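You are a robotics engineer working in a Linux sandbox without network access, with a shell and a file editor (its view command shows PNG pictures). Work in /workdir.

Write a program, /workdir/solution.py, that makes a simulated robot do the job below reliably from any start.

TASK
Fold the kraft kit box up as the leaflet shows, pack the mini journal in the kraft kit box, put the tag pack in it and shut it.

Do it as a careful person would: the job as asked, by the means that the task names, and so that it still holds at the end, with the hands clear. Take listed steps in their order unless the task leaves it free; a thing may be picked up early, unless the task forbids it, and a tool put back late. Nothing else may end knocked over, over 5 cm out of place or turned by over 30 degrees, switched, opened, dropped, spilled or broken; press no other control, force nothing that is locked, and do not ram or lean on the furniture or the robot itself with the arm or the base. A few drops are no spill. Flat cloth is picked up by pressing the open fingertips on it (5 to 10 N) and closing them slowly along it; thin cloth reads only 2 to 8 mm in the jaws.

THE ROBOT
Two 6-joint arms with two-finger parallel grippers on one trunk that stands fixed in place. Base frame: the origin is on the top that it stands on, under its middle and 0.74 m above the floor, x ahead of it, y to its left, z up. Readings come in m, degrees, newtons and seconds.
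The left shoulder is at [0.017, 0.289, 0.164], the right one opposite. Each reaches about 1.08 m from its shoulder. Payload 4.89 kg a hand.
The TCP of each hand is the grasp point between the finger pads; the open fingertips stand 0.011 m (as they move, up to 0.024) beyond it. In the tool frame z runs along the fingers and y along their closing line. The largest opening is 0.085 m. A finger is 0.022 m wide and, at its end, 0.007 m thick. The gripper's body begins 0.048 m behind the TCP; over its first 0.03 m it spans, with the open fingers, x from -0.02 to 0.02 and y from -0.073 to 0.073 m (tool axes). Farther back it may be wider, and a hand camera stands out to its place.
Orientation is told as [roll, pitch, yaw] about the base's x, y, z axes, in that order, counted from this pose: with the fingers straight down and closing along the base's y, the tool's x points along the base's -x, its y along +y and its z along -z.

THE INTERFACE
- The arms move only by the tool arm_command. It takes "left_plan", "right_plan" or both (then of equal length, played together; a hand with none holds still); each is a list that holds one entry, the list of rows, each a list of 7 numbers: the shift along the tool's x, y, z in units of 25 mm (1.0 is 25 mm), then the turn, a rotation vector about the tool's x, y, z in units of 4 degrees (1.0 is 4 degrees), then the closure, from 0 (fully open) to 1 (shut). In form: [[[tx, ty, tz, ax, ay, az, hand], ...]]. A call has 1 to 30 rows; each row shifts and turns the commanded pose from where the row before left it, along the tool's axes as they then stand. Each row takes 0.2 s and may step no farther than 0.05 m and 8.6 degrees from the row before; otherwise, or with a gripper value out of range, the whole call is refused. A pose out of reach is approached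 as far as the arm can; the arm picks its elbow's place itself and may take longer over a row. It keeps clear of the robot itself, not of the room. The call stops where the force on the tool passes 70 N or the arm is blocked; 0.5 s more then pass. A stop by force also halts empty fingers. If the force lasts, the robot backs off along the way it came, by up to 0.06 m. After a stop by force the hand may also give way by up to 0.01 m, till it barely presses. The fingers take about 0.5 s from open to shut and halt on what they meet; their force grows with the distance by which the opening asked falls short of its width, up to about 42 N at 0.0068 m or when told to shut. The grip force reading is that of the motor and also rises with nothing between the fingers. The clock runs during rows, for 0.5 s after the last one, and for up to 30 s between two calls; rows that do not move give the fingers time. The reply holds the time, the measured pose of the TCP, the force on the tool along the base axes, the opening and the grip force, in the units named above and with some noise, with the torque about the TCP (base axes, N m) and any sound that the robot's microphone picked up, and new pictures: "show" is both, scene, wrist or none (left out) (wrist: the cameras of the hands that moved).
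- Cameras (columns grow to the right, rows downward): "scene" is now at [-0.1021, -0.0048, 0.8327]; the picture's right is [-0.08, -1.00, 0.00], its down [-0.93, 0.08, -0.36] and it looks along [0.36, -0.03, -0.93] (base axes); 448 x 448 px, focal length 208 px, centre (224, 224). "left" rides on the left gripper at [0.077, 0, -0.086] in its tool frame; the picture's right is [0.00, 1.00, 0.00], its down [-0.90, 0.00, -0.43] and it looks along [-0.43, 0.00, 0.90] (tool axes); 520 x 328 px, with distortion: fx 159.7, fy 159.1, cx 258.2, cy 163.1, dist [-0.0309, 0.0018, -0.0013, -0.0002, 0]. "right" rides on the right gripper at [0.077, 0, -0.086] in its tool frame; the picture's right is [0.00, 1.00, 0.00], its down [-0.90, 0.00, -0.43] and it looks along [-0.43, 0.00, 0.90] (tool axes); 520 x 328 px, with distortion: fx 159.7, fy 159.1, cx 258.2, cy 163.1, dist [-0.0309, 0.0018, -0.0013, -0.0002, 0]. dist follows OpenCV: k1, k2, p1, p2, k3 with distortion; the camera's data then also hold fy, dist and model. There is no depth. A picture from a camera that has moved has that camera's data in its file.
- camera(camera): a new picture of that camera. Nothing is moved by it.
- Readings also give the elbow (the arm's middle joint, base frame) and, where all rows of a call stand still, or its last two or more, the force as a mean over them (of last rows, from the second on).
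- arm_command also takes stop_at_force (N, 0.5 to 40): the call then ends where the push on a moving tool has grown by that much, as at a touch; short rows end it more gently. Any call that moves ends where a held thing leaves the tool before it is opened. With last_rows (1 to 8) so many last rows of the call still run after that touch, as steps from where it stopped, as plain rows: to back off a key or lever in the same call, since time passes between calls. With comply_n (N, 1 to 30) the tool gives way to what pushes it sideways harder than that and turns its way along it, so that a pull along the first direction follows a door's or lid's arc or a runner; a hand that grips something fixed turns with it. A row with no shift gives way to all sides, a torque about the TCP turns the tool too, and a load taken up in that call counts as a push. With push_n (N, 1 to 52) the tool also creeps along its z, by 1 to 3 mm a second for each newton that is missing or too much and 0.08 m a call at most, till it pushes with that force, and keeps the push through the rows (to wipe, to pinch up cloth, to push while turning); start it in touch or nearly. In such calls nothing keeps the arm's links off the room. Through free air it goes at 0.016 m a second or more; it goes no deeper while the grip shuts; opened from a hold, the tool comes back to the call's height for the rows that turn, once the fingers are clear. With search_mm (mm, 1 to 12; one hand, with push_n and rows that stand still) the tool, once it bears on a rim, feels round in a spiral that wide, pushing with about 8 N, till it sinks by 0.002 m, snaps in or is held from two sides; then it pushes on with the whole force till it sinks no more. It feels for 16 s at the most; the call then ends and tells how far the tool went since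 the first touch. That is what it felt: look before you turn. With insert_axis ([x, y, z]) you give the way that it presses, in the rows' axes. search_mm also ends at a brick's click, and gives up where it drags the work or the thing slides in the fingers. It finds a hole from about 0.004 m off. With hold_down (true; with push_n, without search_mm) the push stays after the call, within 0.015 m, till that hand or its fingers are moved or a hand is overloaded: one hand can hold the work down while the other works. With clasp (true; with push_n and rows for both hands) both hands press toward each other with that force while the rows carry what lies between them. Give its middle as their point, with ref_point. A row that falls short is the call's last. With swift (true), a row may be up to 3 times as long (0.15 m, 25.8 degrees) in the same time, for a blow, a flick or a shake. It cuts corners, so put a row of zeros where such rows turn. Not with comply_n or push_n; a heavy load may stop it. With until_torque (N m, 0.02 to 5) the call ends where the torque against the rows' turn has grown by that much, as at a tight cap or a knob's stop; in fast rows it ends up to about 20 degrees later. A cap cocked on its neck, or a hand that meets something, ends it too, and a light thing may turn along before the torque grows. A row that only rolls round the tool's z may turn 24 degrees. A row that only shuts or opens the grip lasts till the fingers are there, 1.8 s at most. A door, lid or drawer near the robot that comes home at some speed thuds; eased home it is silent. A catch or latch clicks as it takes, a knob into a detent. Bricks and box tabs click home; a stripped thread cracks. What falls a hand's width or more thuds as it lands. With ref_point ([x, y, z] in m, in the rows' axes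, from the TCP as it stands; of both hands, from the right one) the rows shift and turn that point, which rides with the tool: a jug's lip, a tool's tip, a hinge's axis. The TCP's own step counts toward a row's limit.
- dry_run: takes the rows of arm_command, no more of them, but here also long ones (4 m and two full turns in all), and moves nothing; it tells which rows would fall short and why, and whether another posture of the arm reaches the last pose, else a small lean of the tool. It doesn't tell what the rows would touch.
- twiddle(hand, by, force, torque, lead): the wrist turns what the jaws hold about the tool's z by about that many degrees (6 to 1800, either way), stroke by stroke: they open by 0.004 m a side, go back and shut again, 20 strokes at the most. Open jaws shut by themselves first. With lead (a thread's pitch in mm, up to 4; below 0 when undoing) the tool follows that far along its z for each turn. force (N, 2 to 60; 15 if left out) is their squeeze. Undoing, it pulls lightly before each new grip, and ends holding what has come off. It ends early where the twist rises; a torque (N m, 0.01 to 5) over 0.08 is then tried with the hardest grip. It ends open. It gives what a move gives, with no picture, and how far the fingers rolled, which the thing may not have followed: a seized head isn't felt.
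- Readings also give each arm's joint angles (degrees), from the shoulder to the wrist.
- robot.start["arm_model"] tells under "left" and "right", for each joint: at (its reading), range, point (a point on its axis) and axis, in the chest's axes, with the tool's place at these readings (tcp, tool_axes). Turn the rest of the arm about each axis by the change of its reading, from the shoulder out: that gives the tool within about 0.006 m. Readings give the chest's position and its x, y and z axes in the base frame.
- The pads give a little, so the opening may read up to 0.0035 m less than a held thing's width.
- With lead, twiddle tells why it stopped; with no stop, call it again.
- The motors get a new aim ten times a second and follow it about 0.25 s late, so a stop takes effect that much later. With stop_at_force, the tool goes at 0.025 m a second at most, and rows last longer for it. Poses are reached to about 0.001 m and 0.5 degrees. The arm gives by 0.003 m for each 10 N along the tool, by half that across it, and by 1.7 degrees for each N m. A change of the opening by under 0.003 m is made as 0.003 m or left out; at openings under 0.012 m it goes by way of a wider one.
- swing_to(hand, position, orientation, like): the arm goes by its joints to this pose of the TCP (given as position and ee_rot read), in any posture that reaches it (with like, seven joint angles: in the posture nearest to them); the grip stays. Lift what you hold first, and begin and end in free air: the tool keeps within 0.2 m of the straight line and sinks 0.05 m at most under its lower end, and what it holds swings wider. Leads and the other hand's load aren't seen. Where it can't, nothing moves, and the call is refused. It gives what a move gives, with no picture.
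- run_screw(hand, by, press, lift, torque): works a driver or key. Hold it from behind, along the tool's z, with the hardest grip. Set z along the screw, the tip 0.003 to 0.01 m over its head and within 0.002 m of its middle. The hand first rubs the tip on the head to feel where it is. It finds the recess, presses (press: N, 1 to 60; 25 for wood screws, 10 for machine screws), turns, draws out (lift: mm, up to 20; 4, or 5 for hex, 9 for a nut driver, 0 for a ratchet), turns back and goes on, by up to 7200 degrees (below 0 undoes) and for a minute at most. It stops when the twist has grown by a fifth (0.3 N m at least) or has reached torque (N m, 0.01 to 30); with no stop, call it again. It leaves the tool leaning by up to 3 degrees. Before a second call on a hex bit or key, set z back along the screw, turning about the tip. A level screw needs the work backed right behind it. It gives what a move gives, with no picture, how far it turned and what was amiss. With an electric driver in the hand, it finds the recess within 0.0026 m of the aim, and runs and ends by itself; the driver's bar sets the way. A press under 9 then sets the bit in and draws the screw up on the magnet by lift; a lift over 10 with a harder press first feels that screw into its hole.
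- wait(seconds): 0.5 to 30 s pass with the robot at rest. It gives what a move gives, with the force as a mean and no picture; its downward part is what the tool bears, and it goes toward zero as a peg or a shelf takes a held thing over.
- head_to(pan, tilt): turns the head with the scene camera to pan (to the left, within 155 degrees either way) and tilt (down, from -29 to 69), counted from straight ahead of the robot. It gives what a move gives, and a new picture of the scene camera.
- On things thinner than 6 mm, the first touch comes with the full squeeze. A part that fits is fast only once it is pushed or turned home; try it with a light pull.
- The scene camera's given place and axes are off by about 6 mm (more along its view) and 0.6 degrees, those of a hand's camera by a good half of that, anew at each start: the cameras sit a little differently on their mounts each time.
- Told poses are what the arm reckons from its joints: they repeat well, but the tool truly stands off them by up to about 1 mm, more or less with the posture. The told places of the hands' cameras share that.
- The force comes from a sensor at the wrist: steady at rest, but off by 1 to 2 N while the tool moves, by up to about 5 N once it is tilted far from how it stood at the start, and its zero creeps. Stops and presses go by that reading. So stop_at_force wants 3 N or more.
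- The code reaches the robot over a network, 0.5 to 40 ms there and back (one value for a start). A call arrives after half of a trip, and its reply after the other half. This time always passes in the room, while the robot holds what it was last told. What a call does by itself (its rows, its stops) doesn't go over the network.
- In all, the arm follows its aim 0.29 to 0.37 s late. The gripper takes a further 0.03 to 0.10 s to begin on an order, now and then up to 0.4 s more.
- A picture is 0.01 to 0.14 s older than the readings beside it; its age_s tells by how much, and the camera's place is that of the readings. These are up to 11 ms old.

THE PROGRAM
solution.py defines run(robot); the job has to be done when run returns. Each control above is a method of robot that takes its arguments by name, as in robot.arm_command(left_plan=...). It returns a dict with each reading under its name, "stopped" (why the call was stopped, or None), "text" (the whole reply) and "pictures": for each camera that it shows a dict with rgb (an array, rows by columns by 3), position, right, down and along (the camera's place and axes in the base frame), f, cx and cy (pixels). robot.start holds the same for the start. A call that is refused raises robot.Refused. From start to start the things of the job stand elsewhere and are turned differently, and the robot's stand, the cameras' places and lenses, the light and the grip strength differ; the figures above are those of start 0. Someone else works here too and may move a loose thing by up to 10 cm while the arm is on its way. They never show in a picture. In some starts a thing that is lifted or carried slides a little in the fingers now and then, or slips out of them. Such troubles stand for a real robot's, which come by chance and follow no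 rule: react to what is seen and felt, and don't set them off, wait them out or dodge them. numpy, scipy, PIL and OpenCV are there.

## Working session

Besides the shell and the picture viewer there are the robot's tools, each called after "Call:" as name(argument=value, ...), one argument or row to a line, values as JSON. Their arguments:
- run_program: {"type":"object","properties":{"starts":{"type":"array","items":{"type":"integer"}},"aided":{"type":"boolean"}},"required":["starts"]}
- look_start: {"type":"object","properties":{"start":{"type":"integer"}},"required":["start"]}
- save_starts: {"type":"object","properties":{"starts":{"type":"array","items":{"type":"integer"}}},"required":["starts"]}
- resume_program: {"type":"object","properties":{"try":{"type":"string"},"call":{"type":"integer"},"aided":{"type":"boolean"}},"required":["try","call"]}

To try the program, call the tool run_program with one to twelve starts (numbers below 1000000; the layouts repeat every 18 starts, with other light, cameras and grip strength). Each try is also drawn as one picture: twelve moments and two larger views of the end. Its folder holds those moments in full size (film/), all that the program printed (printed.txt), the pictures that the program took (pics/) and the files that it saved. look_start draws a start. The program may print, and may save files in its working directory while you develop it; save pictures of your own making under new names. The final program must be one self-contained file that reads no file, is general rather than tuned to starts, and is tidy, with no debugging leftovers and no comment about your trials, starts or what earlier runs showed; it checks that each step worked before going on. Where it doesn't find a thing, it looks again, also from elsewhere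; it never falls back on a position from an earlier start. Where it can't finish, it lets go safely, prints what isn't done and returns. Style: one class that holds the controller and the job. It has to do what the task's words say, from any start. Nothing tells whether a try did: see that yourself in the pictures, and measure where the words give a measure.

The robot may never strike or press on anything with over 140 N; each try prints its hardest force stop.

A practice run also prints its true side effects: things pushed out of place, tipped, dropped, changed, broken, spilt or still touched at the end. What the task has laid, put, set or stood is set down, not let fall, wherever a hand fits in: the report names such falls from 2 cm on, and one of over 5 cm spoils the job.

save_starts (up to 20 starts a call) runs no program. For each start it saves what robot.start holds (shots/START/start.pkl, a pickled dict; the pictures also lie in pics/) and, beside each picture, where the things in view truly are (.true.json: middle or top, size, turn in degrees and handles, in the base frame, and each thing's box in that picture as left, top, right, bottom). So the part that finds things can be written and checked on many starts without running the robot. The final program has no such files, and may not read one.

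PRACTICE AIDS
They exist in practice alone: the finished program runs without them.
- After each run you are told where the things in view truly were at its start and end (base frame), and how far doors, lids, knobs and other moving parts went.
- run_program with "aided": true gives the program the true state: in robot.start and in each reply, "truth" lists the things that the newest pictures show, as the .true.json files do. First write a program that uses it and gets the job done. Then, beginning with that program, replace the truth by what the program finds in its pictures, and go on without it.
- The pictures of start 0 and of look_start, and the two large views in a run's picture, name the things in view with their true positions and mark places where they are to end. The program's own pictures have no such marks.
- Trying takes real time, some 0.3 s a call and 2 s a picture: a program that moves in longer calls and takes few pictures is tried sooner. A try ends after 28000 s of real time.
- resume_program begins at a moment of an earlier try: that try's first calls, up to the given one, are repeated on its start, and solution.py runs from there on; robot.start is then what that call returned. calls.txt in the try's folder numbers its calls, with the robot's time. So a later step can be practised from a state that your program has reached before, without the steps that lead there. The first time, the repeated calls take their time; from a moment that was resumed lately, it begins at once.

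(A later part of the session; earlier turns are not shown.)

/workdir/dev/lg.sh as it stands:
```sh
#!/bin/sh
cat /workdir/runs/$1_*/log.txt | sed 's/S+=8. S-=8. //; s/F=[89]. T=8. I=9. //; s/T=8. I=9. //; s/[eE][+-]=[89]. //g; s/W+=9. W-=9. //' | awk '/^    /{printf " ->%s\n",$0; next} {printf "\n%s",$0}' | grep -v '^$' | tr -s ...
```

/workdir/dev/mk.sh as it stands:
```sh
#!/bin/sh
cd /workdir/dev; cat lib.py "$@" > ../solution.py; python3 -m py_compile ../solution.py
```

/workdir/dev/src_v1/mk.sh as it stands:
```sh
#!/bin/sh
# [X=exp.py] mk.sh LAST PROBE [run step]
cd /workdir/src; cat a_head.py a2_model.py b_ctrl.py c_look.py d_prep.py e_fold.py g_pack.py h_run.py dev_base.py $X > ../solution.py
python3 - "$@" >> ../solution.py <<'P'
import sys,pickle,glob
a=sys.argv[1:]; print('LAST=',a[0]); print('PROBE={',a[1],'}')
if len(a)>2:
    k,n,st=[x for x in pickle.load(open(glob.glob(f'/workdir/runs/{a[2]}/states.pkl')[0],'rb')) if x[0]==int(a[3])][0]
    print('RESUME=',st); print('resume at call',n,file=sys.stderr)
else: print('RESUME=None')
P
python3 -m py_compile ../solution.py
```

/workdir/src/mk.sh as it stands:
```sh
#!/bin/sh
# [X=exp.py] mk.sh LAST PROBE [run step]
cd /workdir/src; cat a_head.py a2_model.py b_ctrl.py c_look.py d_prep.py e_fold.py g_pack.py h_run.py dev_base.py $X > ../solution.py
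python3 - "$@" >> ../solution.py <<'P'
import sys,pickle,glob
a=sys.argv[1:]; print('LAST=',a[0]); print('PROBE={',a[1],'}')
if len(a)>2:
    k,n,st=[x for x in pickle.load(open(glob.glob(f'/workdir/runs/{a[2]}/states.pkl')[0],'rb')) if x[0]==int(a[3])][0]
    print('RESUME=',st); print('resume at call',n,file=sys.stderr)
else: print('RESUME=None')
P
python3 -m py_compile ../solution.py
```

Call:
resume_program(
  try="055_start4",
  call=143,
  aided=true,
)

```text
start 4: the program ran to its end; ended at 336 s after 52 calls; force stops 0; side effects: none; picture: runs/056_start4/film.png
truly, at the start (base frame, m): kraft kit box middle [0.199, -0.034, 0.002], turned 126.0 degrees; mini journal middle [0.116, -0.285, 0.009], turned -95.0 degrees; kraft kit box inside top [0.198, -0.035, 0.003], turned 126.0 degrees; tag pack middle [0.19, 0.202, 0.008], turned 126.0 degrees; kraft kit box inner wall middle [0.307, 0.045, 0.002], turned to 0.0 degrees (shut 90.0, open 0.0); kraft kit box left front ear middle [0.334, -0.066, 0.002], turned to -0.0 degrees (shut 90.0, open 0.0)
truly, at the end (base frame, m): kraft kit box middle [0.223, 0.019, 0.002], turned 51.0 degrees; mini journal middle [0.304, -0.272, 0.009], turned -133.0 degrees; kraft kit box inside top [0.221, 0.02, 0.003], turned 51.0 degrees; tag pack middle [0.305, 0.275, 0.008], turned 155.0 degrees; kraft kit box right side middle [0.277, 0.086, 0.021], turned to 89.6 degrees (shut 90.0, open 0.0); kraft kit box left side middle [0.168, -0.048, 0.021], turned to 89.6 degrees (shut 90.0, open 0.0); kraft kit box right back ear middle [0.216, 0.147, 0.021], turned to -22.4 degrees (shut 90.0, open 0.0); kraft kit box left back ear middle [0.095, -0.002, 0.021], turned to -27.2 degrees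 (shut 90.0, open 0.0); kraft kit box wall top middle [0.274, -0.023, 0.04], turned to 94.4 degrees (shut 90.0, open 0.0); kraft kit box inner wall middle [0.271, -0.02, 0.021], turned to 84.5 degrees (shut 90.0, open 0.0); kraft kit box front wall middle [0.276, -0.025, 0.021], turned to 89.3 degrees (shut 90.0, open 0.0); kraft kit box back wall middle [0.154, 0.075, 0.002], turned to -0.0 degrees (shut 90.0, open 0.0); kraft kit box right lid wing middle [0.148, 0.204, 0.002], turned to 0.1 degrees (shut 90.0, open 0.0); kraft kit box left lid wing middle [0.026, 0.054, 0.002], turned to 0.1 degrees (shut 90.0, open 0.0); kraft kit box lid middle [0.089, 0.128, 0.002], turned to 0.0 degrees (shut 90.0, open 0.0); kraft kit box lid flap middle [0.027, 0.178, 0.002], turned to -0.0 degrees (shut 90.0, open 0.0)
truly, parts that move: kraft kit box inner wall turns from 90 (shut) to 0 (open) degrees: 0 at the start, -0.2 to 107.5 on the way, 84.5 at the end; kraft kit box left front ear turns from 90 (shut) to 0 (open) degrees: -0 at the start, -55.1 to 147.9 on the way, 89.5 at the end; kraft kit box back wall turns from 90 (shut) to 0 (open) degrees: -0 at the start, -0.4 to 0.4 on the way, -0 at the end; kraft kit box right side turns from 90 (shut) to 0 (open) degrees: 0.1 at the start, 0.1 to 151.4 on the way, 89.6 at the end; kraft kit box right back ear turns from 90 (shut) to 0 (open) degrees: 0.2 at the start, -48.1 to 0.4 on the way, -22.4 at the end; kraft kit box front wall turns from 90 (shut) to 0 (open) degrees: 0.3 at the start, 0.2 to 90.7 on the way, 89.3 at the end; kraft kit box left side turns from 90 (shut) to 0 (open) degrees: 0.3 at the start, 0.3 to 153.3 on the way, 89.6 at the end; kraft kit box left back ear turns from 90 (shut) to 0 (open) degrees: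 0.2 at the start, -55 to 0.4 on the way, -27.2 at the end
```

```bash
cd /workdir; cat runs/056_start4/log.txt | cut -c1-330; grep -E "raise_front|roll_inner" runs/056_start4/moves.txt | cut -c1-250
```

```text
284s [7] call 0 lock the inner wall
318s  !! roll_inner_wall 318s |L [63.6 70.7 42.5] e[-0.4 0.7 9.6] F[-7 -2 28] -> F90 T88 I92 tab[62.5 0.3] err[-3.0 -1.2 0.0] heard: click, click
336s  look 0.82 F88 moved [3 3 -3] err[-1.1 -0.3 -0.1] S+90 S-90 E+89 E-90 F89 T94 I84 e+-22 e--27
336s DONE S+90 S-90 E+89 E-90 F89 T94 I84 e+-22 e--27 B-0 L0 W+0 W-0 P-0
roll_inner_wall.travel 293s |lF[-6 -1 31] |R [94.8 -29.7 106.5] F[0 0 2]
roll_inner_wall 295s |lF[-6 -1 31] |R [76.1 -29.7 48.9] F[0 1 2] -> F52 T57 I15 tab[68.8 72.5] err[0.1 -0.3 0.0]
roll_inner_wall 297s |lF[-6 -0 31] |R [41.4 -29.7 49.3] F[3 1 2] w76.0 -> F84 T56 I15 tab[30.4 61.2] err[-0.8 -0.8 0.0]
roll_inner_wall 299s |lF[-6 -0 31] |R [56.9 -29.9 37.7] e[3.2 0.1 3.2] F[8 -2 8] w48.8 -> F72 T74 I23 tab[35.2 50.1] err[0.1 -0.3 0.0]
roll_inner_wall 302s |lF[-6 0 31] |R [57.6 -29.7 30.9] e[0.9 0.3 4.9] F[3 -3 10] w45.5 -> F71 T83 I32 tab[35.0 37.0] err[0.1 -0.3 0.0]
roll_inner_wall 305s |lF[-0 -1 32] |R [60.5 -29.6 14.6] F[1 0 3] w22.0 -> F87 T73 I84 tab[46.9 6.4] err[0.9 0.3 0.0]
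roll_inner_wall 306s |lF[-0 -1 32] |R [59.6 -30.3 9.8] F[-0 0 2] w24.8 -> F87 T76 I80 tab[46.4 6.2] err[0.1 -0.3 0.0]
roll_inner_wall 308s |lF[-0 -1 32] |R [62.0 -30.3 9.7] e[-1.0 -0.3 0.7] F[-3 0 1] w17.3 -> F88 T79 I88 tab[52.9 3.0] err[0.1 -0.3 0.0]
roll_inner_wall 311s |L [63.3 70.6 52.3] -> F88 T79 I88 tab[53.2 2.9] err[0.1 -0.3 0.0]
roll_inner_wall 312s |L [63.5 70.6 47.4] -> F88 T79 I88 tab[53.2 2.9] err[0.1 -0.3 0.0]
roll_inner_wall 315s |R [73.2 -29.7 12.1] w17.6 -> F91 T73 I107 tab[62.4 2.1] err[-3.6 -0.4 0.0]
##  !! roll_inner_wall 318s |L [63.6 70.7 42.5] e[-0.4 0.7 9.6] F[-7 -2 28] -> F90 T88 I92 tab[62.5 0.3] err[-3.0 -1.2 0.0] heard: click, click
roll_inner_wall 322s |lF[-3 -1 24] |R [64.0 -30.2 9.2] F[2 1 0] w15.7 -> F89 T94 I85 tab[61.2 -0.3] err[-1.2 -3.6 2.5]
roll_inner_wall 330s |L [-35.2 90.6 82.7] e[-0.2 0.6 -1.1] -> F89 T94 I84 tab[61.2 -0.3] err[-2.0 -4.2 2.9]
```

```bash
cd /workdir/src; sh mk.sh 15 ""
```

```text
(no output)
```

Call:
run_program(
  starts=[6,8,13,9],
  aided=true,
)

```text
start 6: the program ran to its end; ended at 1041 s after 437 calls; force stops 0; side effects: none; picture: runs/057_start6/film.png
truly, at the start (base frame, m): kraft kit box middle [0.154, 0.056, 0.002], turned 87.0 degrees; mini journal middle [0.196, -0.229, 0.009], turned -4.0 degrees; kraft kit box inside top [0.153, 0.056, 0.003], turned 87.0 degrees; tag pack middle [0.223, 0.228, 0.008], turned 120.0 degrees
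truly, at the end (base frame, m): kraft kit box middle [0.286, -0.055, 0.002], turned 58.0 degrees; mini journal middle [0.263, -0.081, 0.012], turned -122.0 degrees; kraft kit box inside top [0.284, -0.054, 0.003], turned 58.0 degrees; tag pack middle [0.302, -0.02, 0.011], turned 58.0 degrees; kraft kit box wall top middle [0.342, -0.09, 0.041], turned to 86.6 degrees (shut 90.0, open 0.0); kraft kit box inner wall middle [0.338, -0.088, 0.022], turned to 92.3 degrees (shut 90.0, open 0.0); kraft kit box front wall middle [0.344, -0.092, 0.021], turned to 89.2 degrees (shut 90.0, open 0.0); kraft kit box right side middle [0.332, 0.019, 0.021], turned to 89.1 degrees (shut 90.0, open 0.0); kraft kit box left side middle [0.24, -0.128, 0.021], turned to 89.1 degrees (shut 90.0, open 0.0); kraft kit box lid flap middle [0.19, 0.005, 0.161], turned to 63.2 degrees (shut 90.0, open 0.0); kraft kit box right back ear middle [0.263, 0.035, 0.021], turned to 87.4 degrees (shut 90.0, open 0.0); kraft kit box left back ear middle [0.194, -0.074, 0.021], turned to 86.2 degrees (shut 90.0, open 0.0); kraft kit box back wall middle [0.214, -0.01, 0.014], turned to 39.3 degrees (shut 90.0, open 0.0); kraft kit box lid middle [0.191, 0.005, 0.089], turned to 39.3 degrees (shut 90.0, open 0.0); kraft kit box right lid wing middle [0.245, 0.065, 0.094], turned to 96.4 degrees (shut 90.0, open 0.0); kraft kit box left lid wing middle [0.159, -0.071, 0.094], turned to 94.9 degrees (shut 90.0, open 0.0)
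truly, parts that move: kraft kit box right front ear turns from 90 (shut) to 0 (open) degrees: 0 at the start, -49.3 to 147.2 on the way, 89.5 at the end; kraft kit box right side turns from 90 (shut) to 0 (open) degrees: 0 at the start, 0 to 151.7 on the way, 89.1 at the end; kraft kit box front wall turns from 90 (shut) to 0 (open) degrees: -0 at the start, -0 to 90.7 on the way, 89.2 at the end; kraft kit box left front ear turns from 90 (shut) to 0 (open) degrees: 0 at the start, -44.7 to 146.1 on the way, 89.5 at the end; kraft kit box wall top turns from 90 (shut) to 0 (open) degrees: -0 at the start, -0.1 to 98.6 on the way, 86.6 at the end; kraft kit box inner wall turns from 90 (shut) to 0 (open) degrees: 0 at the start, 0 to 104.3 on the way, 92.3 at the end; kraft kit box left side turns from 90 (shut) to 0 (open) degrees: 0 at the start, 0 to 150.4 on the way, 89.1 at the end; kraft kit box right back ear turns from 90 (shut) to 0 (open) degrees: 0 at the start, -49.3 to 151.2 on the way, 87.4 at the end
Trying to shut the box: the back wall stays at 57 degrees.
Trying to shut the box: the back wall stays at 43 degrees.
Trying to shut the box: the back wall stays at 43 degrees.
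Trying to shut the box: a hand could not reach its place.

start 8: the program ran to its end; ended at 1027 s after 437 calls; force stops 0; side effects: none; picture: runs/057_start8/film.png
truly, at the start (base frame, m): kraft kit box middle [0.197, 0.049, 0.002], turned 83.0 degrees; mini journal middle [0.11, -0.199, 0.009], turned 78.0 degrees; kraft kit box inside top [0.195, 0.049, 0.003], turned 83.0 degrees; tag pack middle [0.175, 0.305, 0.008], turned -179.0 degrees; pink t-shirt middle [0.162, 0.725, 0.023], its own corners (two of the hem, then the upper outer ends) [[0.107, 0.773, 0.035], [0.258, 0.775, 0.002], [0.176, 0.629, 0.001], [0.088, 0.756, 0.027]], the middle of its top edge [0.096, 0.77, 0.002], 25% lying open; kraft kit box inner wall middle [0.33, 0.032, 0.002], turned to 0.0 degrees (shut 90.0, open 0.0); kraft kit box wall top middle [0.308, 0.035, 0.002], turned to -0.0 degrees (shut 90.0, open 0.0); kraft kit box left front ear middle [0.272, -0.068, 0.002], turned to 0.0 degrees (shut 90.0, open 0.0); kraft kit box front wall middle [0.285, 0.038, 0.002], turned to -0.0 degrees (shut 90.0, open 0.0)
truly, at the end (base frame, m): kraft kit box middle [0.286, -0.054, 0.002], turned 58.0 degrees; mini journal middle [0.264, -0.081, 0.012], turned 59.0 degrees; kraft kit box inside top [0.284, -0.054, 0.003], turned 58.0 degrees; tag pack middle [0.3, -0.018, 0.011], turned -122.0 degrees; kraft kit box wall top middle [0.342, -0.09, 0.041], turned to 88.9 degrees (shut 90.0, open 0.0); kraft kit box inner wall middle [0.339, -0.088, 0.022], turned to 90.1 degrees (shut 90.0, open 0.0); kraft kit box front wall middle [0.345, -0.091, 0.021], turned to 89.2 degrees (shut 90.0, open 0.0); kraft kit box lid flap middle [0.192, 0.004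, 0.162], turned to 62.3 degrees (shut 90.0, open 0.0); kraft kit box left side middle [0.24, -0.128, 0.021], turned to 89.4 degrees (shut 90.0, open 0.0); kraft kit box right side middle [0.332, 0.019, 0.021], turned to 89.4 degrees (shut 90.0, open 0.0); kraft kit box right back ear middle [0.264, 0.035, 0.021], turned to 88.6 degrees (shut 90.0, open 0.0); kraft kit box left back ear middle [0.195, -0.073, 0.021], turned to 85.5 degrees (shut 90.0, open 0.0); kraft kit box lid middle [0.192, 0.004, 0.09], turned to 39.6 degrees (shut 90.0, open 0.0); kraft kit box back wall middle [0.215, -0.01, 0.014], turned to 39.8 degrees (shut 90.0, open 0.0); kraft kit box left lid wing middle [0.161, -0.071, 0.095], turned to 95.6 degrees (shut 90.0, open 0.0); kraft kit box right lid wing middle [0.246, 0.065, 0.095], turned to 95.9 degrees (shut 90.0, open 0.0)
truly, parts that move: kraft kit box inner wall turns from 90 (shut) to 0 (open) degrees: 0 at the start, -0.2 to 108.1 on the way, 90.1 at the end; kraft kit box wall top turns from 90 (shut) to 0 (open) degrees: -0 at the start, -0.2 to 98.6 on the way, 88.9 at the end; kraft kit box left front ear turns from 90 (shut) to 0 (open) degrees: 0 at the start, -48.5 to 147.7 on the way, 89.5 at the end; kraft kit box front wall turns from 90 (shut) to 0 (open) degrees: -0 at the start, -0 to 90.7 on the way, 89.2 at the end; kraft kit box right side turns from 90 (shut) to 0 (open) degrees: 0 at the start, 0 to 151.7 on the way, 89.4 at the end; kraft kit box right front ear turns from 90 (shut) to 0 (open) degrees: 0 at the start, -49.4 to 146.8 on the way, 89.5 at the end; kraft kit box left side turns from 90 (shut) to 0 (open) degrees: 0 at the start, 0 to 151.4 on the way, 89.4 at the end; kraft kit box right back ear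 turns from 90 (shut) to 0 (open) degrees: 0 at the start, -49.4 to 153.2 on the way, 88.6 at the end
Trying to shut the box: the back wall stays at 55 degrees.
Trying to shut the box: the back wall stays at 41 degrees.
Trying to shut the box: the back wall stays at 41 degrees.
Trying to shut the box: a hand could not reach its place.

start 13: the program ran to its end; ended at 743 s after 336 calls; force stops 0; side effects: none; picture: runs/057_start13/film.png
truly, at the start (base frame, m): kraft kit box middle [0.16, -0.04, 0.002], turned -103.0 degrees; mini journal middle [0.092, 0.245, 0.009], turned -176.0 degrees; kraft kit box inside top [0.162, -0.04, 0.003], turned -103.0 degrees; tag pack middle [0.095, -0.228, 0.008], turned -135.0 degrees; kit box leaflet middle [0.511, 0.061, 0.133], turned -78.0 degrees; kraft kit box left lid wing middle [0.352, 0.013, 0.002], turned to 0.0 degrees (shut 90.0, open 0.0); kraft kit box left back ear middle [0.27, 0.042, 0.002], turned to 0.0 degrees (shut 90.0, open 0.0); kraft kit box lid flap middle [0.404, -0.099, 0.002], turned to 0.0 degrees (shut 90.0, open 0.0)
truly, at the end (base frame, m): kraft kit box inside top [0.285, -0.056, 0.003], turned 59.0 degrees; kraft kit box right lid wing middle [0.325, 0.015, 0.026], turned to 90.9 degrees (shut 90.0, open 0.0); kraft kit box left lid wing middle [0.241, -0.124, 0.026], turned to 95.4 degrees (shut 90.0, open 0.0); kraft kit box right side middle [0.332, 0.017, 0.021], turned to 89.0 degrees (shut 90.0, open 0.0); kraft kit box left side middle [0.241, -0.131, 0.021], turned to 89.0 degrees (shut 90.0, open 0.0); kraft kit box lid middle [0.28, -0.054, 0.04], turned to 93.4 degrees (shut 90.0, open 0.0); kraft kit box wall top middle [0.343, -0.092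, 0.041], turned to 89.0 degrees (shut 90.0, open 0.0); kraft kit box back wall middle [0.227, -0.021, 0.021], turned to 86.7 degrees (shut 90.0, open 0.0); kraft kit box inner wall middle [0.34, -0.09, 0.022], turned to 90.0 degrees (shut 90.0, open 0.0); kit box leaflet middle [0.526, 0.063, 0.133], turned -80.0 degrees; kraft kit box front wall middle [0.346, -0.093, 0.021], turned to 89.2 degrees (shut 90.0, open 0.0)
truly, parts that move: kraft kit box left lid wing turns from 90 (shut) to 0 (open) degrees: 0 at the start, 0 to 164.2 on the way, 95.4 at the end; kraft kit box left back ear turns from 90 (shut) to 0 (open) degrees: 0 at the start, -45.8 to 150.5 on the way, 89.2 at the end; kraft kit box lid flap turns from 90 (shut) to 0 (open) degrees: 0 at the start, -3.1 to 101.9 on the way, 85.8 at the end; kraft kit box right back ear turns from 90 (shut) to 0 (open) degrees: 0 at the start, -47.2 to 152.4 on the way, 89.2 at the end; kraft kit box right lid wing turns from 90 (shut) to 0 (open) degrees: 0 at the start, -0.2 to 164 on the way, 90.9 at the end; kraft kit box back wall turns from 90 (shut) to 0 (open) degrees: -0 at the start, -0.4 to 90.7 on the way, 86.7 at the end; kraft kit box left side turns from 90 (shut) to 0 (open) degrees: 0 at the start, 0 to 150.7 on the way, 89 at the end; kraft kit box right side turns from 90 (shut) to 0 (open) degrees: 0 at the start, 0 to 151.1 on the way, 89 at the end

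start 9: the program ran to its end; ended at 717 s after 340 calls; force stops 0; side effects: none; picture: runs/057_start9/film.png
truly, at the start (base frame, m): kraft kit box middle [0.164, 0.01, 0.002], turned 67.0 degrees; mini journal middle [0.162, -0.212, 0.009], turned 137.0 degrees; kraft kit box inside top [0.162, 0.011, 0.003], turned 67.0 degrees; tag pack middle [0.212, 0.29, 0.008], turned -68.0 degrees; kraft kit box inner wall middle [0.287, -0.043, 0.002], turned to 0.0 degrees (shut 90.0, open 0.0); kraft kit box wall top middle [0.266, -0.034, 0.002], turned to -0.0 degrees (shut 90.0, open 0.0); kraft kit box front wall middle [0.245, -0.025, 0.002], turned to -0.0 degrees (shut 90.0, open 0.0); kraft kit box right front ear middle [0.288, 0.072, 0.002], turned to 0.0 degrees (shut 90.0, open 0.0)
truly, at the end (base frame, m): kraft kit box inside top [0.285, -0.056, 0.003], turned 58.0 degrees; kraft kit box left lid wing middle [0.24, -0.124, 0.026], turned to 94.4 degrees (shut 90.0, open 0.0); kraft kit box right lid wing middle [0.325, 0.015, 0.026], turned to 91.0 degrees (shut 90.0, open 0.0); kraft kit box left side middle [0.241, -0.131, 0.021], turned to 89.6 degrees (shut 90.0, open 0.0); kraft kit box right side middle [0.332, 0.016, 0.021], turned to 89.6 degrees (shut 90.0, open 0.0); kraft kit box lid middle [0.28, -0.054, 0.04], turned to 93.4 degrees (shut 90.0, open 0.0); kraft kit box wall top middle [0.343, -0.092, 0.04], turned to 92.0 degrees (shut 90.0, open 0.0); kraft kit box back wall middle [0.227, -0.02, 0.021], turned to 86.7 degrees (shut 90.0, open 0.0); kraft kit box inner wall middle [0.339, -0.09, 0.021], turned to 87.0 degrees (shut 90.0, open 0.0); kraft kit box front wall middle [0.346, -0.094, 0.021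], turned to 89.2 degrees (shut 90.0, open 0.0)
truly, parts that move: kraft kit box inner wall turns from 90 (shut) to 0 (open) degrees: 0 at the start, -0.2 to 106.3 on the way, 87 at the end; kraft kit box wall top turns from 90 (shut) to 0 (open) degrees: -0 at the start, -0.1 to 98.5 on the way, 92 at the end; kraft kit box front wall turns from 90 (shut) to 0 (open) degrees: -0 at the start, -0 to 90.7 on the way, 89.2 at the end; kraft kit box right front ear turns from 90 (shut) to 0 (open) degrees: 0 at the start, -49.4 to 146 on the way, 89.5 at the end; kraft kit box left front ear turns from 90 (shut) to 0 (open) degrees: 0 at the start, -47.2 to 146.9 on the way, 89.5 at the end; kraft kit box right side turns from 90 (shut) to 0 (open) degrees: 0 at the start, 0 to 151.7 on the way, 89.6 at the end; kraft kit box right back ear turns from 90 (shut) to 0 (open) degrees: 0 at the start, -49.3 to 153.2 on the way, 89.2 at the end; kraft kit box left side turns from 90 (shut) to 0 (open) degrees: 0 at the start, 0 to 151.1 on the way, 89.6 at the end
Trying to pack the mini journal: a hand met something on its way down.
```

```bash
cd /workdir; sh lg.sh 057 | cut -c1-1300; grep -E "^shut|shut" runs/057_start6/moves.txt | head -24 | cut -c1-220
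```

```text
== 057_start13
 [0] min[94 238 -86]err[2 -7 0] tag[90 -226 -46]err[-5 2 -1] fb 0.52 [160 -39 165] err[-0.2 -1.2 -1.2] min[290 279 -38]err[-6 1 0] tag[296 -277 -92] fb 0.42 [165 -18 -125] err[6.2 -0.3 -1.2] fb 0.50 [207 12 -35] err[1.9 -6.9 -0.3] cal[-0.3 -0.3 -0.1] [1] S-88 E--21 e--21 [2] S+88 E+-22 e+-22 [3] S-80 E-85 [4] S+80 E+84 [5] S+88 S-88 [6] F52 T57 I16 [7] click2 mv[4 5 -4] F89 T92 I87 [8] e-87 [9] e+88 [10] W-96 [11] W+96 [12] W+90 [13] min[296 278 -38] inbox@50 [-2 -33 0] 0.59 true[-4 -34 59 0] B41 P56 inbox@3 [-2 -33 0] 0.70 true[-4 -34 12 0] [14] tag[295 -276 -91] inbox@50 [-6 39 3] 0.78 true[-3 38 57 0]
  !! carry_in 673s |R [-0.7 38.4 7.6] w50.0 stopped in row 7 (right hand): the force on the tool changed by as much as was asked; the commanded pose now lies on the row's line, as far along as the tool got
  inbox@3 [-1 39 0] 0.82 true[-1 38 11 0] [15] T89 I90 B87 L93 P86
  DONE S+89 S-89 E+90 E-90 F89 T89 I90 e+89 e-89 B87 L93 W+91 W-95 P86
== 057_start6
 [0] min[191 -225 86]err[-5 4 -0] tag[225 231 31] fb 0.56 [154 58 -3] err[-0.0 2.1 -0.3] min[307 -285 61]err[-1 -5 0] tag[305 268 48] fb 0.47 [206 22 -34] err[-2.0 1.9 -0.0] cal[-1.2 -0.5 0.1] [1] S-87 E--21 e--21 [2] S+88 E+-24 e+-24 [3] S-80 E-84 [4] S+80 E+85 [5] S+88 S-88 [6] F52 T57 I15 [7] click2 F89 T93 I86 [8] 0.59 e-86 [9] e+88 [10] W-95 [11] W+96 [12] W+90 [13] min[307 -279 61] inbox@50 [-2 -33 0] 0.70 true[-3 -33 60 0] B41 P56 inbox@3 [-4 -33 0] 0.70 true[-3 -32 12 0] [14] tag[303 270 48] inbox@50 [-1 38 0] 0.82 true[-2 39 59 0] inbox@3 [-6 38 0] 0.82 true[-5 38 11 0] [15] mv[12 -9 -0] err[-2.9 0.3 -0.5] T89 B52 L45 P63
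  FAIL RuntimeError('the back wall stays at 57 degrees')
  I90 fb 0.74 [263 -131 2] err[1.2 2.1 -0.4] mv[-24 -80 35] err[-2.5 0.0 0.0] B38 L40 W+96
  FAIL RuntimeError('the back wall stays at 43 degrees')
  err[-2.7 -0.6 -0.1] fb 0.74 [267 -132 4] err[0.4 1.5 -0.5] mv[-20 -81 36]
  FAIL RuntimeError('the back wall stays at 43 degrees')
 
  !! leave_wall 1036s |R [65.2 0.5 35.2] w29.9 right hand out of reach, approached as far as the arm can: row 2 (row 2: the arm would meet the other arm; short by 0.008 m and 0.0 degrees)
 
  FAIL RuntimeError('a hand could not reach its place')
 
  !! let_go 1041s |L [-34.7 8.6 268.5] |R [65.3 0.1 85.9] w44.1 right hand out of reach, approached as far as the arm can: row 1 (row 1: the arm would meet the other arm; short by 0.022 m and 0.0 degrees)
 
  GAVE UP
== 057_start8
 [0] min[110 -198 -12] tag[174 306 -89] fb 0.66 [195 50 -7] err[-2.3 0.3 0.2] min[302 -274 -59] tag[303 276 -75] fb 0.55 [209 20 -35] err[-2.9 -0.4 0.3] cal[-0.9 0.5 0.2] [1] S-88 E--23 e--23 [2] S+88 E+-23 e+-23 [3] S-80 E-85 [4] S+80 E+85 [5] S+88 S-88 [6] F52 T56 I15 [7] click2 F89 T95 I84 [8] e-86 [9] e+89 [10] W-96 [11] W+96 [12] T92 I87 W+90 [13] min[303 -274 -59] inbox@50 [0 -32 0] 0.71 true[-2 -32 60 -0] B41 P56 inbox@3 [-6 -34 0] 0.72 true[-5 -33 12 0] [14] tag[305 274 -75] inbox@50 [2 39 0] 0.82 true[-1 39 61 0] inbox@3 [-7 39 0] 0.83 true[-7 38 11 0] [15] mv[14 -10 0] B52 L45 P63
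  FAIL RuntimeError('the back wall stays at 55 degrees')
  fb 0.72 [260 -135 2] err[0.3 1.2 0.1] mv[-24 -81 34] B39 L41 W+96
  FAIL RuntimeError('the back wall stays at 41 degrees')
  fb 0.68 [266 -132 4] err[0.7 1.6 -0.1] mv[-21 -79 36] T89 I90
  FAIL RuntimeError('the back wall stays at 41 degrees')
 
  !! leave_wall 1023s |R [65.9 0.6 45.2] w30.1 right hand out of reach, approached as far as the arm can: row 3 (row 3: the arm would meet the other arm; short by 0.012 m and 0.0 degrees)
 
  FAIL RuntimeError('a hand could not reach its place')
 
  !! let_go 1027s |L [-36.5 8.6 270.6] |R [65.8 0.3 96.7] w44.2 right hand out of reach, approached as far as the arm can: row 1 (row 1: the arm would meet the other arm; short by 0.022 m and 0.0 degrees)
 
  GAVE UP
== 057_start9
 [0] min[162 -213 47] tag[211 287 22] fb 0.76 [161 4 -24] err[-0.0 -6.8 -0.5] min[307 -273 17] tag[300 281 33]err[-5 3 -0] fb 0.61 [207 15 -36] err[2.3 -6.5 -0.4] cal[0.1 -0.2 -0.2] [1] S-88 E--22 e--22 [2] S+88 E+-23 e+-23 [3] S-80 E-85 [4] S+80 E+84 [5] S+88 S-88 [6] F52 T57 I16 [7] click2 mv[4 4 -5] F89 T95 I84 [8] e-88 [9] e+89 [10] W-95 [11] W+96 [12] T92 W+90 [13] min[306 -273 17]
  !! carry_in.descend 549s |R [134.4 -171.9 16.6] F[0 0 4] w80.8 stopped in row 11 (right hand): the force on the tool changed by as much as was asked; the commanded pose now lies on the row's line, as far along as the tool got
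 
  FAIL RuntimeError('a hand met something on its way down')
  B40 P56 inbox@3 [70 -87 -51] 0.33 true[88 -126 9 49] min[291 -206 17] min[305 -275 4] inbox@50 [-1 -33 0] 0.74 true[-3 -33 61 1] inbox@3 [-4 -34 0] 0.72 true[-4 -34 12 1] [14] tag[305 278 33] inbox@50 [-2 39 0] 0.82 true[-3 39 60 0] inbox@3 [-4 39 0] 0.83 true[-4 38 11 0] [15] I87 B87 L93 P86
  DONE S+90 S-90 E+90 E-90 F89 T92 I87 e+89 e-89 B87 L93 W+91 W-94 P86
## [15] call 290 shut the box
shut.travel 632s |R [-217.2 -1.1 95.3] e[-0.9 -1.1 -0.3]
shut 636s |R [5.1 -0.3 138.7]
shut 638s |R [38.8 -0.3 135.6]
shut.grip 640s |L [65.3 47.3 26.9] w29.6
shut 647s |L [-101.0 -0.7 14.5]
shut 648s |L [-80.9 -1.1 14.6] e[-0.4 -1.1 -0.4] F[-3 0 0]
shut 650s |R [49.4 -0.7 119.9] e[-0.9 -0.7 1.3] F[1 1 2]
shut 652s |R [57.8 -0.6 101.9] F[3 1 3]
shut 653s |R [60.9 -0.6 88.2] F[4 1 3]
shut 654s |R [62.9 -0.4 74.8] e[1.0 -0.4 1.3] F[5 1 3]
shut 655s |R [63.6 -0.4 65.9] F[5 1 2]
shut 656s |R [65.4 -0.4 56.8] F[6 1 1]
shut 657s |R [66.9 -0.6 49.7] F[5 1 1]
shut 658s |R [67.0 -0.7 46.2] F[5 2 1]
shut 660s |R [76.6 -1.2 47.4] e[-0.4 -1.2 0.4]
shut 662s |R [35.2 -0.9 85.3] e[-0.8 -0.9 0.3]
shut 665s |lF[-5 -0 -1] |R [35.1 -0.8 42.7] e[-0.9 -0.8 1.7] F[3 1 5]
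shut 672s |R [36.0 -1.0 51.3] e[-0.0 -1.0 -0.7] F[2 0 -0]
shut 674s |L [-100.9 -1.2 19.2] e[0.1 -1.2 -0.8] |R [34.9 -1.3 90.0] e[-1.1 -1.3 0.0]
shut.travel 720s |R [-99.6 0.4 144.7] F[-0 -0 4]
shut 722s |R [5.9 -0.2 137.5]
shut 724s |R [38.8 -0.5 134.6]
shut.grip 725s |L [66.4 48.7 26.3] e[0.9 0.7 -0.7] w29.9
```

View /workdir/runs/057_start6/film.png

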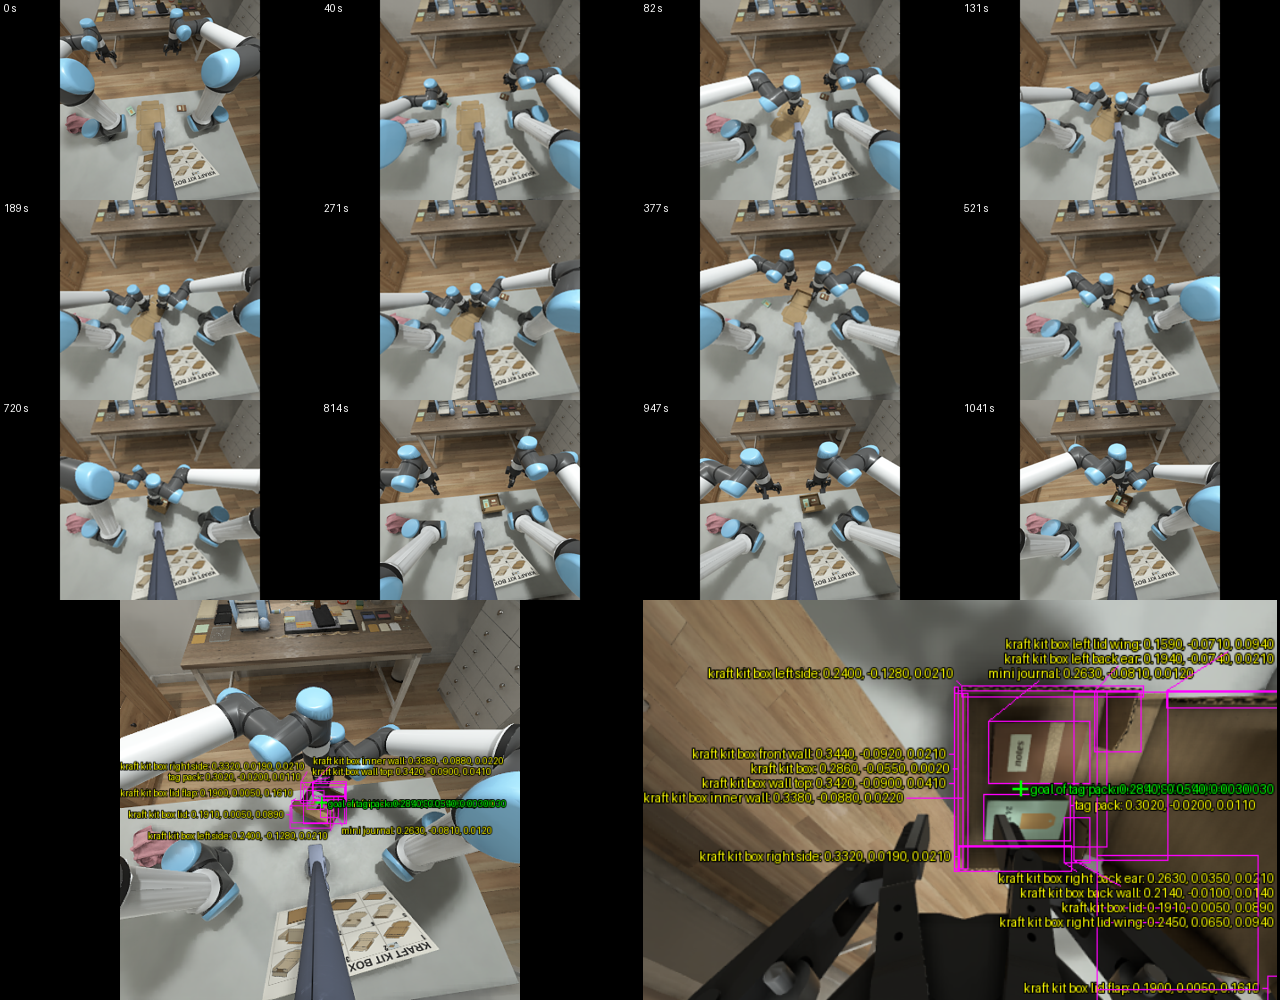

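```bash
cd /workdir; for s in 8 9 13; do echo == $s; grep -A22 -E "^## \[15\]" runs/057_start$s/moves.txt | grep -E "^shut" | cut -c1-150; done; grep -E "look" runs/057_start6/log.txt | tail -9 | cut -c1-200; cd src; sh mk.sh 15 "'shut':'BLWPFT'" 057_start6 15; echo "ONCE=True" >> ../solution.py
```

```text
== 8
shut.travel 628s |R [-215.6 -1.8 95.6] e[0.9 -1.8 0.3]
shut 632s |R [6.7 0.1 138.2] F[-2 0 -0]
shut 634s |R [40.8 0.3 135.6] e[1.3 0.3 0.7]
shut.grip 635s |L [65.3 48.6 27.4] w30.4
shut 642s |L [-101.5 -0.6 15.6]
shut 644s |L [-81.2 -0.2 15.6] F[-2 -0 2]
shut 645s |R [51.2 0.4 119.0] F[2 1 3]
shut 646s |R [59.0 0.4 102.1] e[1.0 0.4 0.9] F[3 0 3]
shut 648s |R [62.6 0.7 87.4] e[1.8 0.7 0.2] F[4 0 3]
shut 649s |R [63.7 0.2 74.3] e[1.9 0.2 0.8] F[5 2 3]
shut 650s |lF[-5 -1 2] |R [65.4 0.4 65.7] e[1.9 0.4 0.9] F[5 -0 2]
shut 651s |lF[-5 -1 2] |R [67.1 0.5 55.7] e[1.8 0.5 -0.4] F[5 0 2]
shut 652s |R [68.4 0.3 49.4] e[1.6 0.3 -0.1] F[4 0 1]
shut 653s |lF[-5 -1 2] |R [68.3 0.5 45.9] e[1.3 0.5 0.3] F[6 0 2]
shut 655s |R [77.5 0.7 46.9] F[1 1 1]
shut 657s |R [36.7 -0.1 84.5]
shut 660s |R [37.1 0.4 42.5] e[1.1 0.4 1.5] F[2 0 5]
shut 667s |R [37.2 0.0 51.1] e[1.2 0.0 -0.9]
shut 669s |L [-101.1 -0.3 20.2] |R [37.0 -0.3 89.9]
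== 9
shut.travel 669s |R [-218.5 -0.4 93.5]
shut 673s |R [5.6 -0.5 137.8] F[-2 0 0]
shut 674s |R [39.5 -0.8 135.7]
shut.grip 676s |L [65.8 47.8 27.8] w30.0
shut 683s |L [-101.5 -0.6 14.9]
shut 685s |L [-81.3 -0.8 15.5] e[-0.8 -0.8 0.5] F[-3 1 0]
shut 686s |R [50.4 -0.8 119.8] e[0.2 -0.8 1.2] F[2 1 2]
shut 688s |R [58.9 -0.6 102.3] e[0.9 -0.6 1.1] F[2 2 2]
shut 689s |R [62.2 -0.6 88.6] e[1.3 -0.6 1.4] F[4 0 3]
shut 690s |lF[-6 0 1] |R [63.2 -0.9 74.7] e[1.3 -0.9 1.2] F[5 2 3]
shut 691s |lF[-6 1 1] |R [65.1 -0.9 66.1] e[1.6 -0.9 1.3] F[5 1 2]
shut 692s |lF[-6 0 1] |R [66.5 -1.2 56.7] e[1.2 -1.2 0.6] F[5 1 2]
shut 693s |lF[-6 0 1] |R [68.1 -1.0 50.0] e[1.3 -1.0 0.5] F[5 1 2]
shut 694s |lF[-6 1 1] |R [68.3 -1.0 46.4] e[1.3 -1.0 0.8] F[6 0 1]
shut 696s |R [77.2 -1.1 47.4]
shut 698s |R [36.1 -0.7 84.9]
shut 701s |R [36.0 -0.8 41.8] F[-1 0 2]
shut 708s |R [36.0 -0.9 52.6]
shut 710s |L [-101.2 -1.0 19.8] |R [35.8 -1.0 90.0]
== 13
shut.travel 696s |R [-215.0 -0.5 96.6]
shut 699s |R [6.0 -0.7 138.1] F[-2 -0 -0]
shut 701s |R [39.5 -1.0 135.4]
shut.grip 703s |L [66.0 48.8 28.1] e[0.5 0.8 1.1] F[-2 -0 2] w30.4
shut 709s |L [-101.0 0.6 15.3]
shut 711s |L [-81.2 0.2 15.5] F[-2 -0 -0]
shut 713s |R [50.6 -0.8 120.2] e[0.3 -0.8 1.6] F[1 1 2]
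shut 714s |R [59.3 -0.5 102.3] e[1.3 -0.5 1.1] F[2 -0 3]
shut 716s |R [62.8 -0.4 88.8] e[2.0 -0.4 1.6] F[4 0 3]
shut 717s |lF[-6 -0 0] |R [64.0 -0.4 75.4] e[2.1 -0.4 1.8] F[6 -1 4]
shut 718s |lF[-6 0 1] |R [65.7 -0.5 66.9] e[2.2 -0.5 2.1] F[6 0 3]
shut 719s |lF[-7 -0 1] |R [67.2 -0.6 57.6] e[1.9 -0.6 1.5] F[6 1 2]
shut 720s |lF[-5 -0 0] |R [68.9 -0.5 50.8] e[2.1 -0.5 1.3] F[5 0 2]
shut 721s |lF[-6 0 1] |R [69.0 -0.2 46.6] e[2.0 -0.2 1.0] F[6 -1 2]
shut 723s |R [77.4 -0.9 47.1]
shut 725s |R [36.6 -0.3 85.3]
shut 728s |R [36.0 -0.5 41.9] F[-0 -0 2]
shut 735s |R [36.0 -0.9 52.3]
shut 737s |L [-101.2 0.5 20.4] |R [36.1 -0.9 90.0]
538s  look 0.74 moved [0 0 0] err[-1.9 -0.3 0.0] 
574s  look 0.74 moved [-0 -0 -0] err[-1.9 -0.7 -0.1] B41 P56
578s  look 0.72 moved [0 1 0] err[-2.0 -0.1 0.1] 
619s  look 0.74 moved [0 -0 -0] err[-1.9 -0.2 0.0] 
681s  look 0.70 B57 L39 P67 moved [12 -9 -0] err[-2.9 0.3 -0.5] T89 B52 L45 P63
707s  look 0.72 moved [-1 2 -0] err[-2.4 -0.8 -0.4] I90
848s  look 0.93 B43 L35 P92 moved [-24 -80 35] err[-2.5 0.0 0.0] B38 L40 W+96
876s  look 0.72 moved [0 1 -0] err[-2.7 -0.6 -0.1] 
1016s  look 0.91 B43 L35 P92 moved [-20 -81 36] err[-2.2 -0.6 -0.4] resume at call 290
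```

Call:
resume_program(
  try="057_start6",
  call=290,
  aided=true,
)

```text
start 6: the program ran to its end; ended at 680 s after 61 calls; force stops 0; side effects: none; picture: runs/058_start6/film.png
truly, at the start (base frame, m): kraft kit box middle [0.154, 0.056, 0.002], turned 87.0 degrees; mini journal middle [0.196, -0.229, 0.009], turned -4.0 degrees; kraft kit box inside top [0.153, 0.056, 0.003], turned 87.0 degrees; tag pack middle [0.223, 0.228, 0.008], turned 120.0 degrees
truly, at the end (base frame, m): kraft kit box middle [0.3, -0.067, 0.002], turned 58.0 degrees; mini journal middle [0.276, -0.092, 0.012], turned -122.0 degrees; kraft kit box inside top [0.299, -0.066, 0.003], turned 58.0 degrees; tag pack middle [0.314, -0.031, 0.011], turned 58.0 degrees; kraft kit box right lid wing middle [0.284, 0.04, 0.096], turned to 90.6 degrees (shut 90.0, open 0.0); kraft kit box left lid wing middle [0.197, -0.097, 0.096], turned to 95.0 degrees (shut 90.0, open 0.0); kraft kit box lid flap middle [0.247, -0.033, 0.164], turned to 62.5 degrees (shut 90.0, open 0.0); kraft kit box lid middle [0.228, -0.021, 0.096], turned to 45.4 degrees (shut 90.0, open 0.0); kraft kit box left side middle [0.254, -0.14, 0.021], turned to 89.2 degrees (shut 90.0, open 0.0); kraft kit box right side middle [0.346, 0.006, 0.021], turned to 89.2 degrees (shut 90.0, open 0.0); kraft kit box left back ear middle [0.209, -0.086, 0.021], turned to 86.3 degrees (shut 90.0, open 0.0); kraft kit box right back ear middle [0.278, 0.023, 0.021], turned to 87.6 degrees (shut 90.0, open 0.0); kraft kit box wall top middle [0.356, -0.102, 0.041], turned to 89.3 degrees (shut 90.0, open 0.0); kraft kit box back wall middle [0.231, -0.024, 0.017], turned to 51.7 degrees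 (shut 90.0, open 0.0); kraft kit box inner wall middle [0.353, -0.1, 0.021], turned to 89.6 degrees (shut 90.0, open 0.0); kraft kit box front wall middle [0.359, -0.104, 0.021], turned to 89.2 degrees (shut 90.0, open 0.0)
truly, parts that move: kraft kit box right front ear turns from 90 (shut) to 0 (open) degrees: 0 at the start, -49.3 to 147.2 on the way, 89.5 at the end; kraft kit box right side turns from 90 (shut) to 0 (open) degrees: 0 at the start, 0 to 151.7 on the way, 89.2 at the end; kraft kit box front wall turns from 90 (shut) to 0 (open) degrees: -0 at the start, -0 to 90.7 on the way, 89.2 at the end; kraft kit box left front ear turns from 90 (shut) to 0 (open) degrees: 0 at the start, -44.7 to 146.1 on the way, 89.5 at the end; kraft kit box wall top turns from 90 (shut) to 0 (open) degrees: -0 at the start, -0.1 to 98.6 on the way, 89.3 at the end; kraft kit box inner wall turns from 90 (shut) to 0 (open) degrees: 0 at the start, 0 to 104.3 on the way, 89.6 at the end; kraft kit box left side turns from 90 (shut) to 0 (open) degrees: 0 at the start, 0 to 150.4 on the way, 89.2 at the end; kraft kit box right back ear turns from 90 (shut) to 0 (open) degrees: 0 at the start, -49.3 to 151.2 on the way, 87.6 at the end
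```

```bash
cd /workdir; cat runs/058_start6/log.txt | cut -c1-250; grep -E "^shut" runs/058_start6/moves.txt | cut -c1-220
```

```text
619s [15] call 0 shut the box
680s  look 0.69 B57 L41 P68 moved [13 -11 -0] err[-2.5 -0.1 -0.7] S+89 S-89 E+90 E-90 F89 T89 I90 e+88 e-86 B52 L45 W+91 W-95 P62
680s FAIL RuntimeError('the back wall stays at 57 degrees')
shut.travel 631s |R [-217.6 -0.4 95.7] e[-1.3 -0.4 0.1]
shut 635s |R [5.1 -0.5 137.9] -> F89 T90 B91 L40 W+90 W-95 P56 err[0.3 0.1 -0.3]
shut 637s |R [38.5 -0.5 135.3] -> F89 T90 B91 L41 W+90 W-95 P56 err[0.3 0.1 -0.3]
shut.grip 639s |L [65.5 48.4 27.3] F[1 -1 -2] w29.9
shut 646s |L [-101.2 0.4 14.4] -> F89 T89 B91 L41 W+91 W-95 P57 err[1.2 0.6 -1.1]
shut 648s |L [-81.0 -0.2 14.4] F[-2 0 -0] -> F89 T89 B90 L40 W+91 W-95 P61 err[-0.2 0.9 -1.1]
shut 649s |R [49.3 -0.5 119.8] e[-1.0 -0.5 1.2] F[2 2 2] -> F89 T89 B91 L47 W+91 W-95 P71 err[-0.2 0.9 -1.1]
shut 651s |R [57.9 -0.5 102.7] e[-0.1 -0.5 1.5] F[2 1 2] -> F89 T89 B90 L56 W+91 W-95 P80 err[-0.2 0.9 -1.1]
shut 652s |R [61.6 -0.6 88.3] e[0.7 -0.6 1.1] F[5 1 3] -> F89 T89 B89 L62 W+91 W-95 P91 err[-0.2 0.9 -1.1]
shut 653s |R [62.7 -0.8 74.9] e[0.9 -0.8 1.4] F[6 2 3] -> F89 T89 B89 L69 W+91 W-95 P102 err[-0.7 1.7 -0.8]
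shut 654s |R [64.4 -0.7 65.9] e[0.9 -0.7 1.1] F[5 1 2] -> F89 T89 B89 L72 W+91 W-95 P104 err[-0.2 0.9 -0.8]
shut 656s |R [66.0 -0.7 57.0] e[0.7 -0.7 0.9] F[5 1 2] -> F89 T89 B89 L76 W+91 W-95 P106 err[-0.2 0.9 -0.8]
shut 657s |R [67.3 -1.0 50.1] e[0.5 -1.0 0.6] F[6 -1 1] -> F89 T89 B89 L80 W+91 W-95 P103 err[-0.2 0.9 -0.8]
shut 658s |lF[-5 0 0] |R [67.6 -0.8 46.6] e[0.6 -0.8 1.0] F[6 -0 1] -> F89 T89 B89 L81 W+91 W-95 P103 err[-0.2 0.9 -0.8]
shut 660s |R [76.3 -0.8 47.7] e[-0.6 -0.8 0.7] -> F89 T89 B86 L80 W+91 W-95 P83 err[-0.2 0.9 -0.8]
shut 662s |R [35.2 -1.1 84.5] e[-0.8 -1.1 -0.5] -> F89 T89 B66 L50 W+91 W-95 P72 err[-17.4 1.9 -0.3]
shut 665s |R [35.2 -0.5 42.6] e[-0.8 -0.5 1.6] F[2 -1 5] -> F89 T89 B62 L55 W+91 W-95 P87 err[-18.2 1.4 -0.3]
shut 672s |R [35.1 -0.9 52.0] e[-0.9 -0.9 0.0] F[2 1 0] -> F89 T89 B61 L54 W+91 W-95 P72 err[-19.6 1.7 -0.3]
shut 674s |L [-100.9 0.2 19.0] |R [35.1 -0.8 90.3] e[-0.9 -0.8 0.3] -> F89 T89 B56 L49 W+91 W-95 P62 err[-19.6 1.7 -0.3]
```

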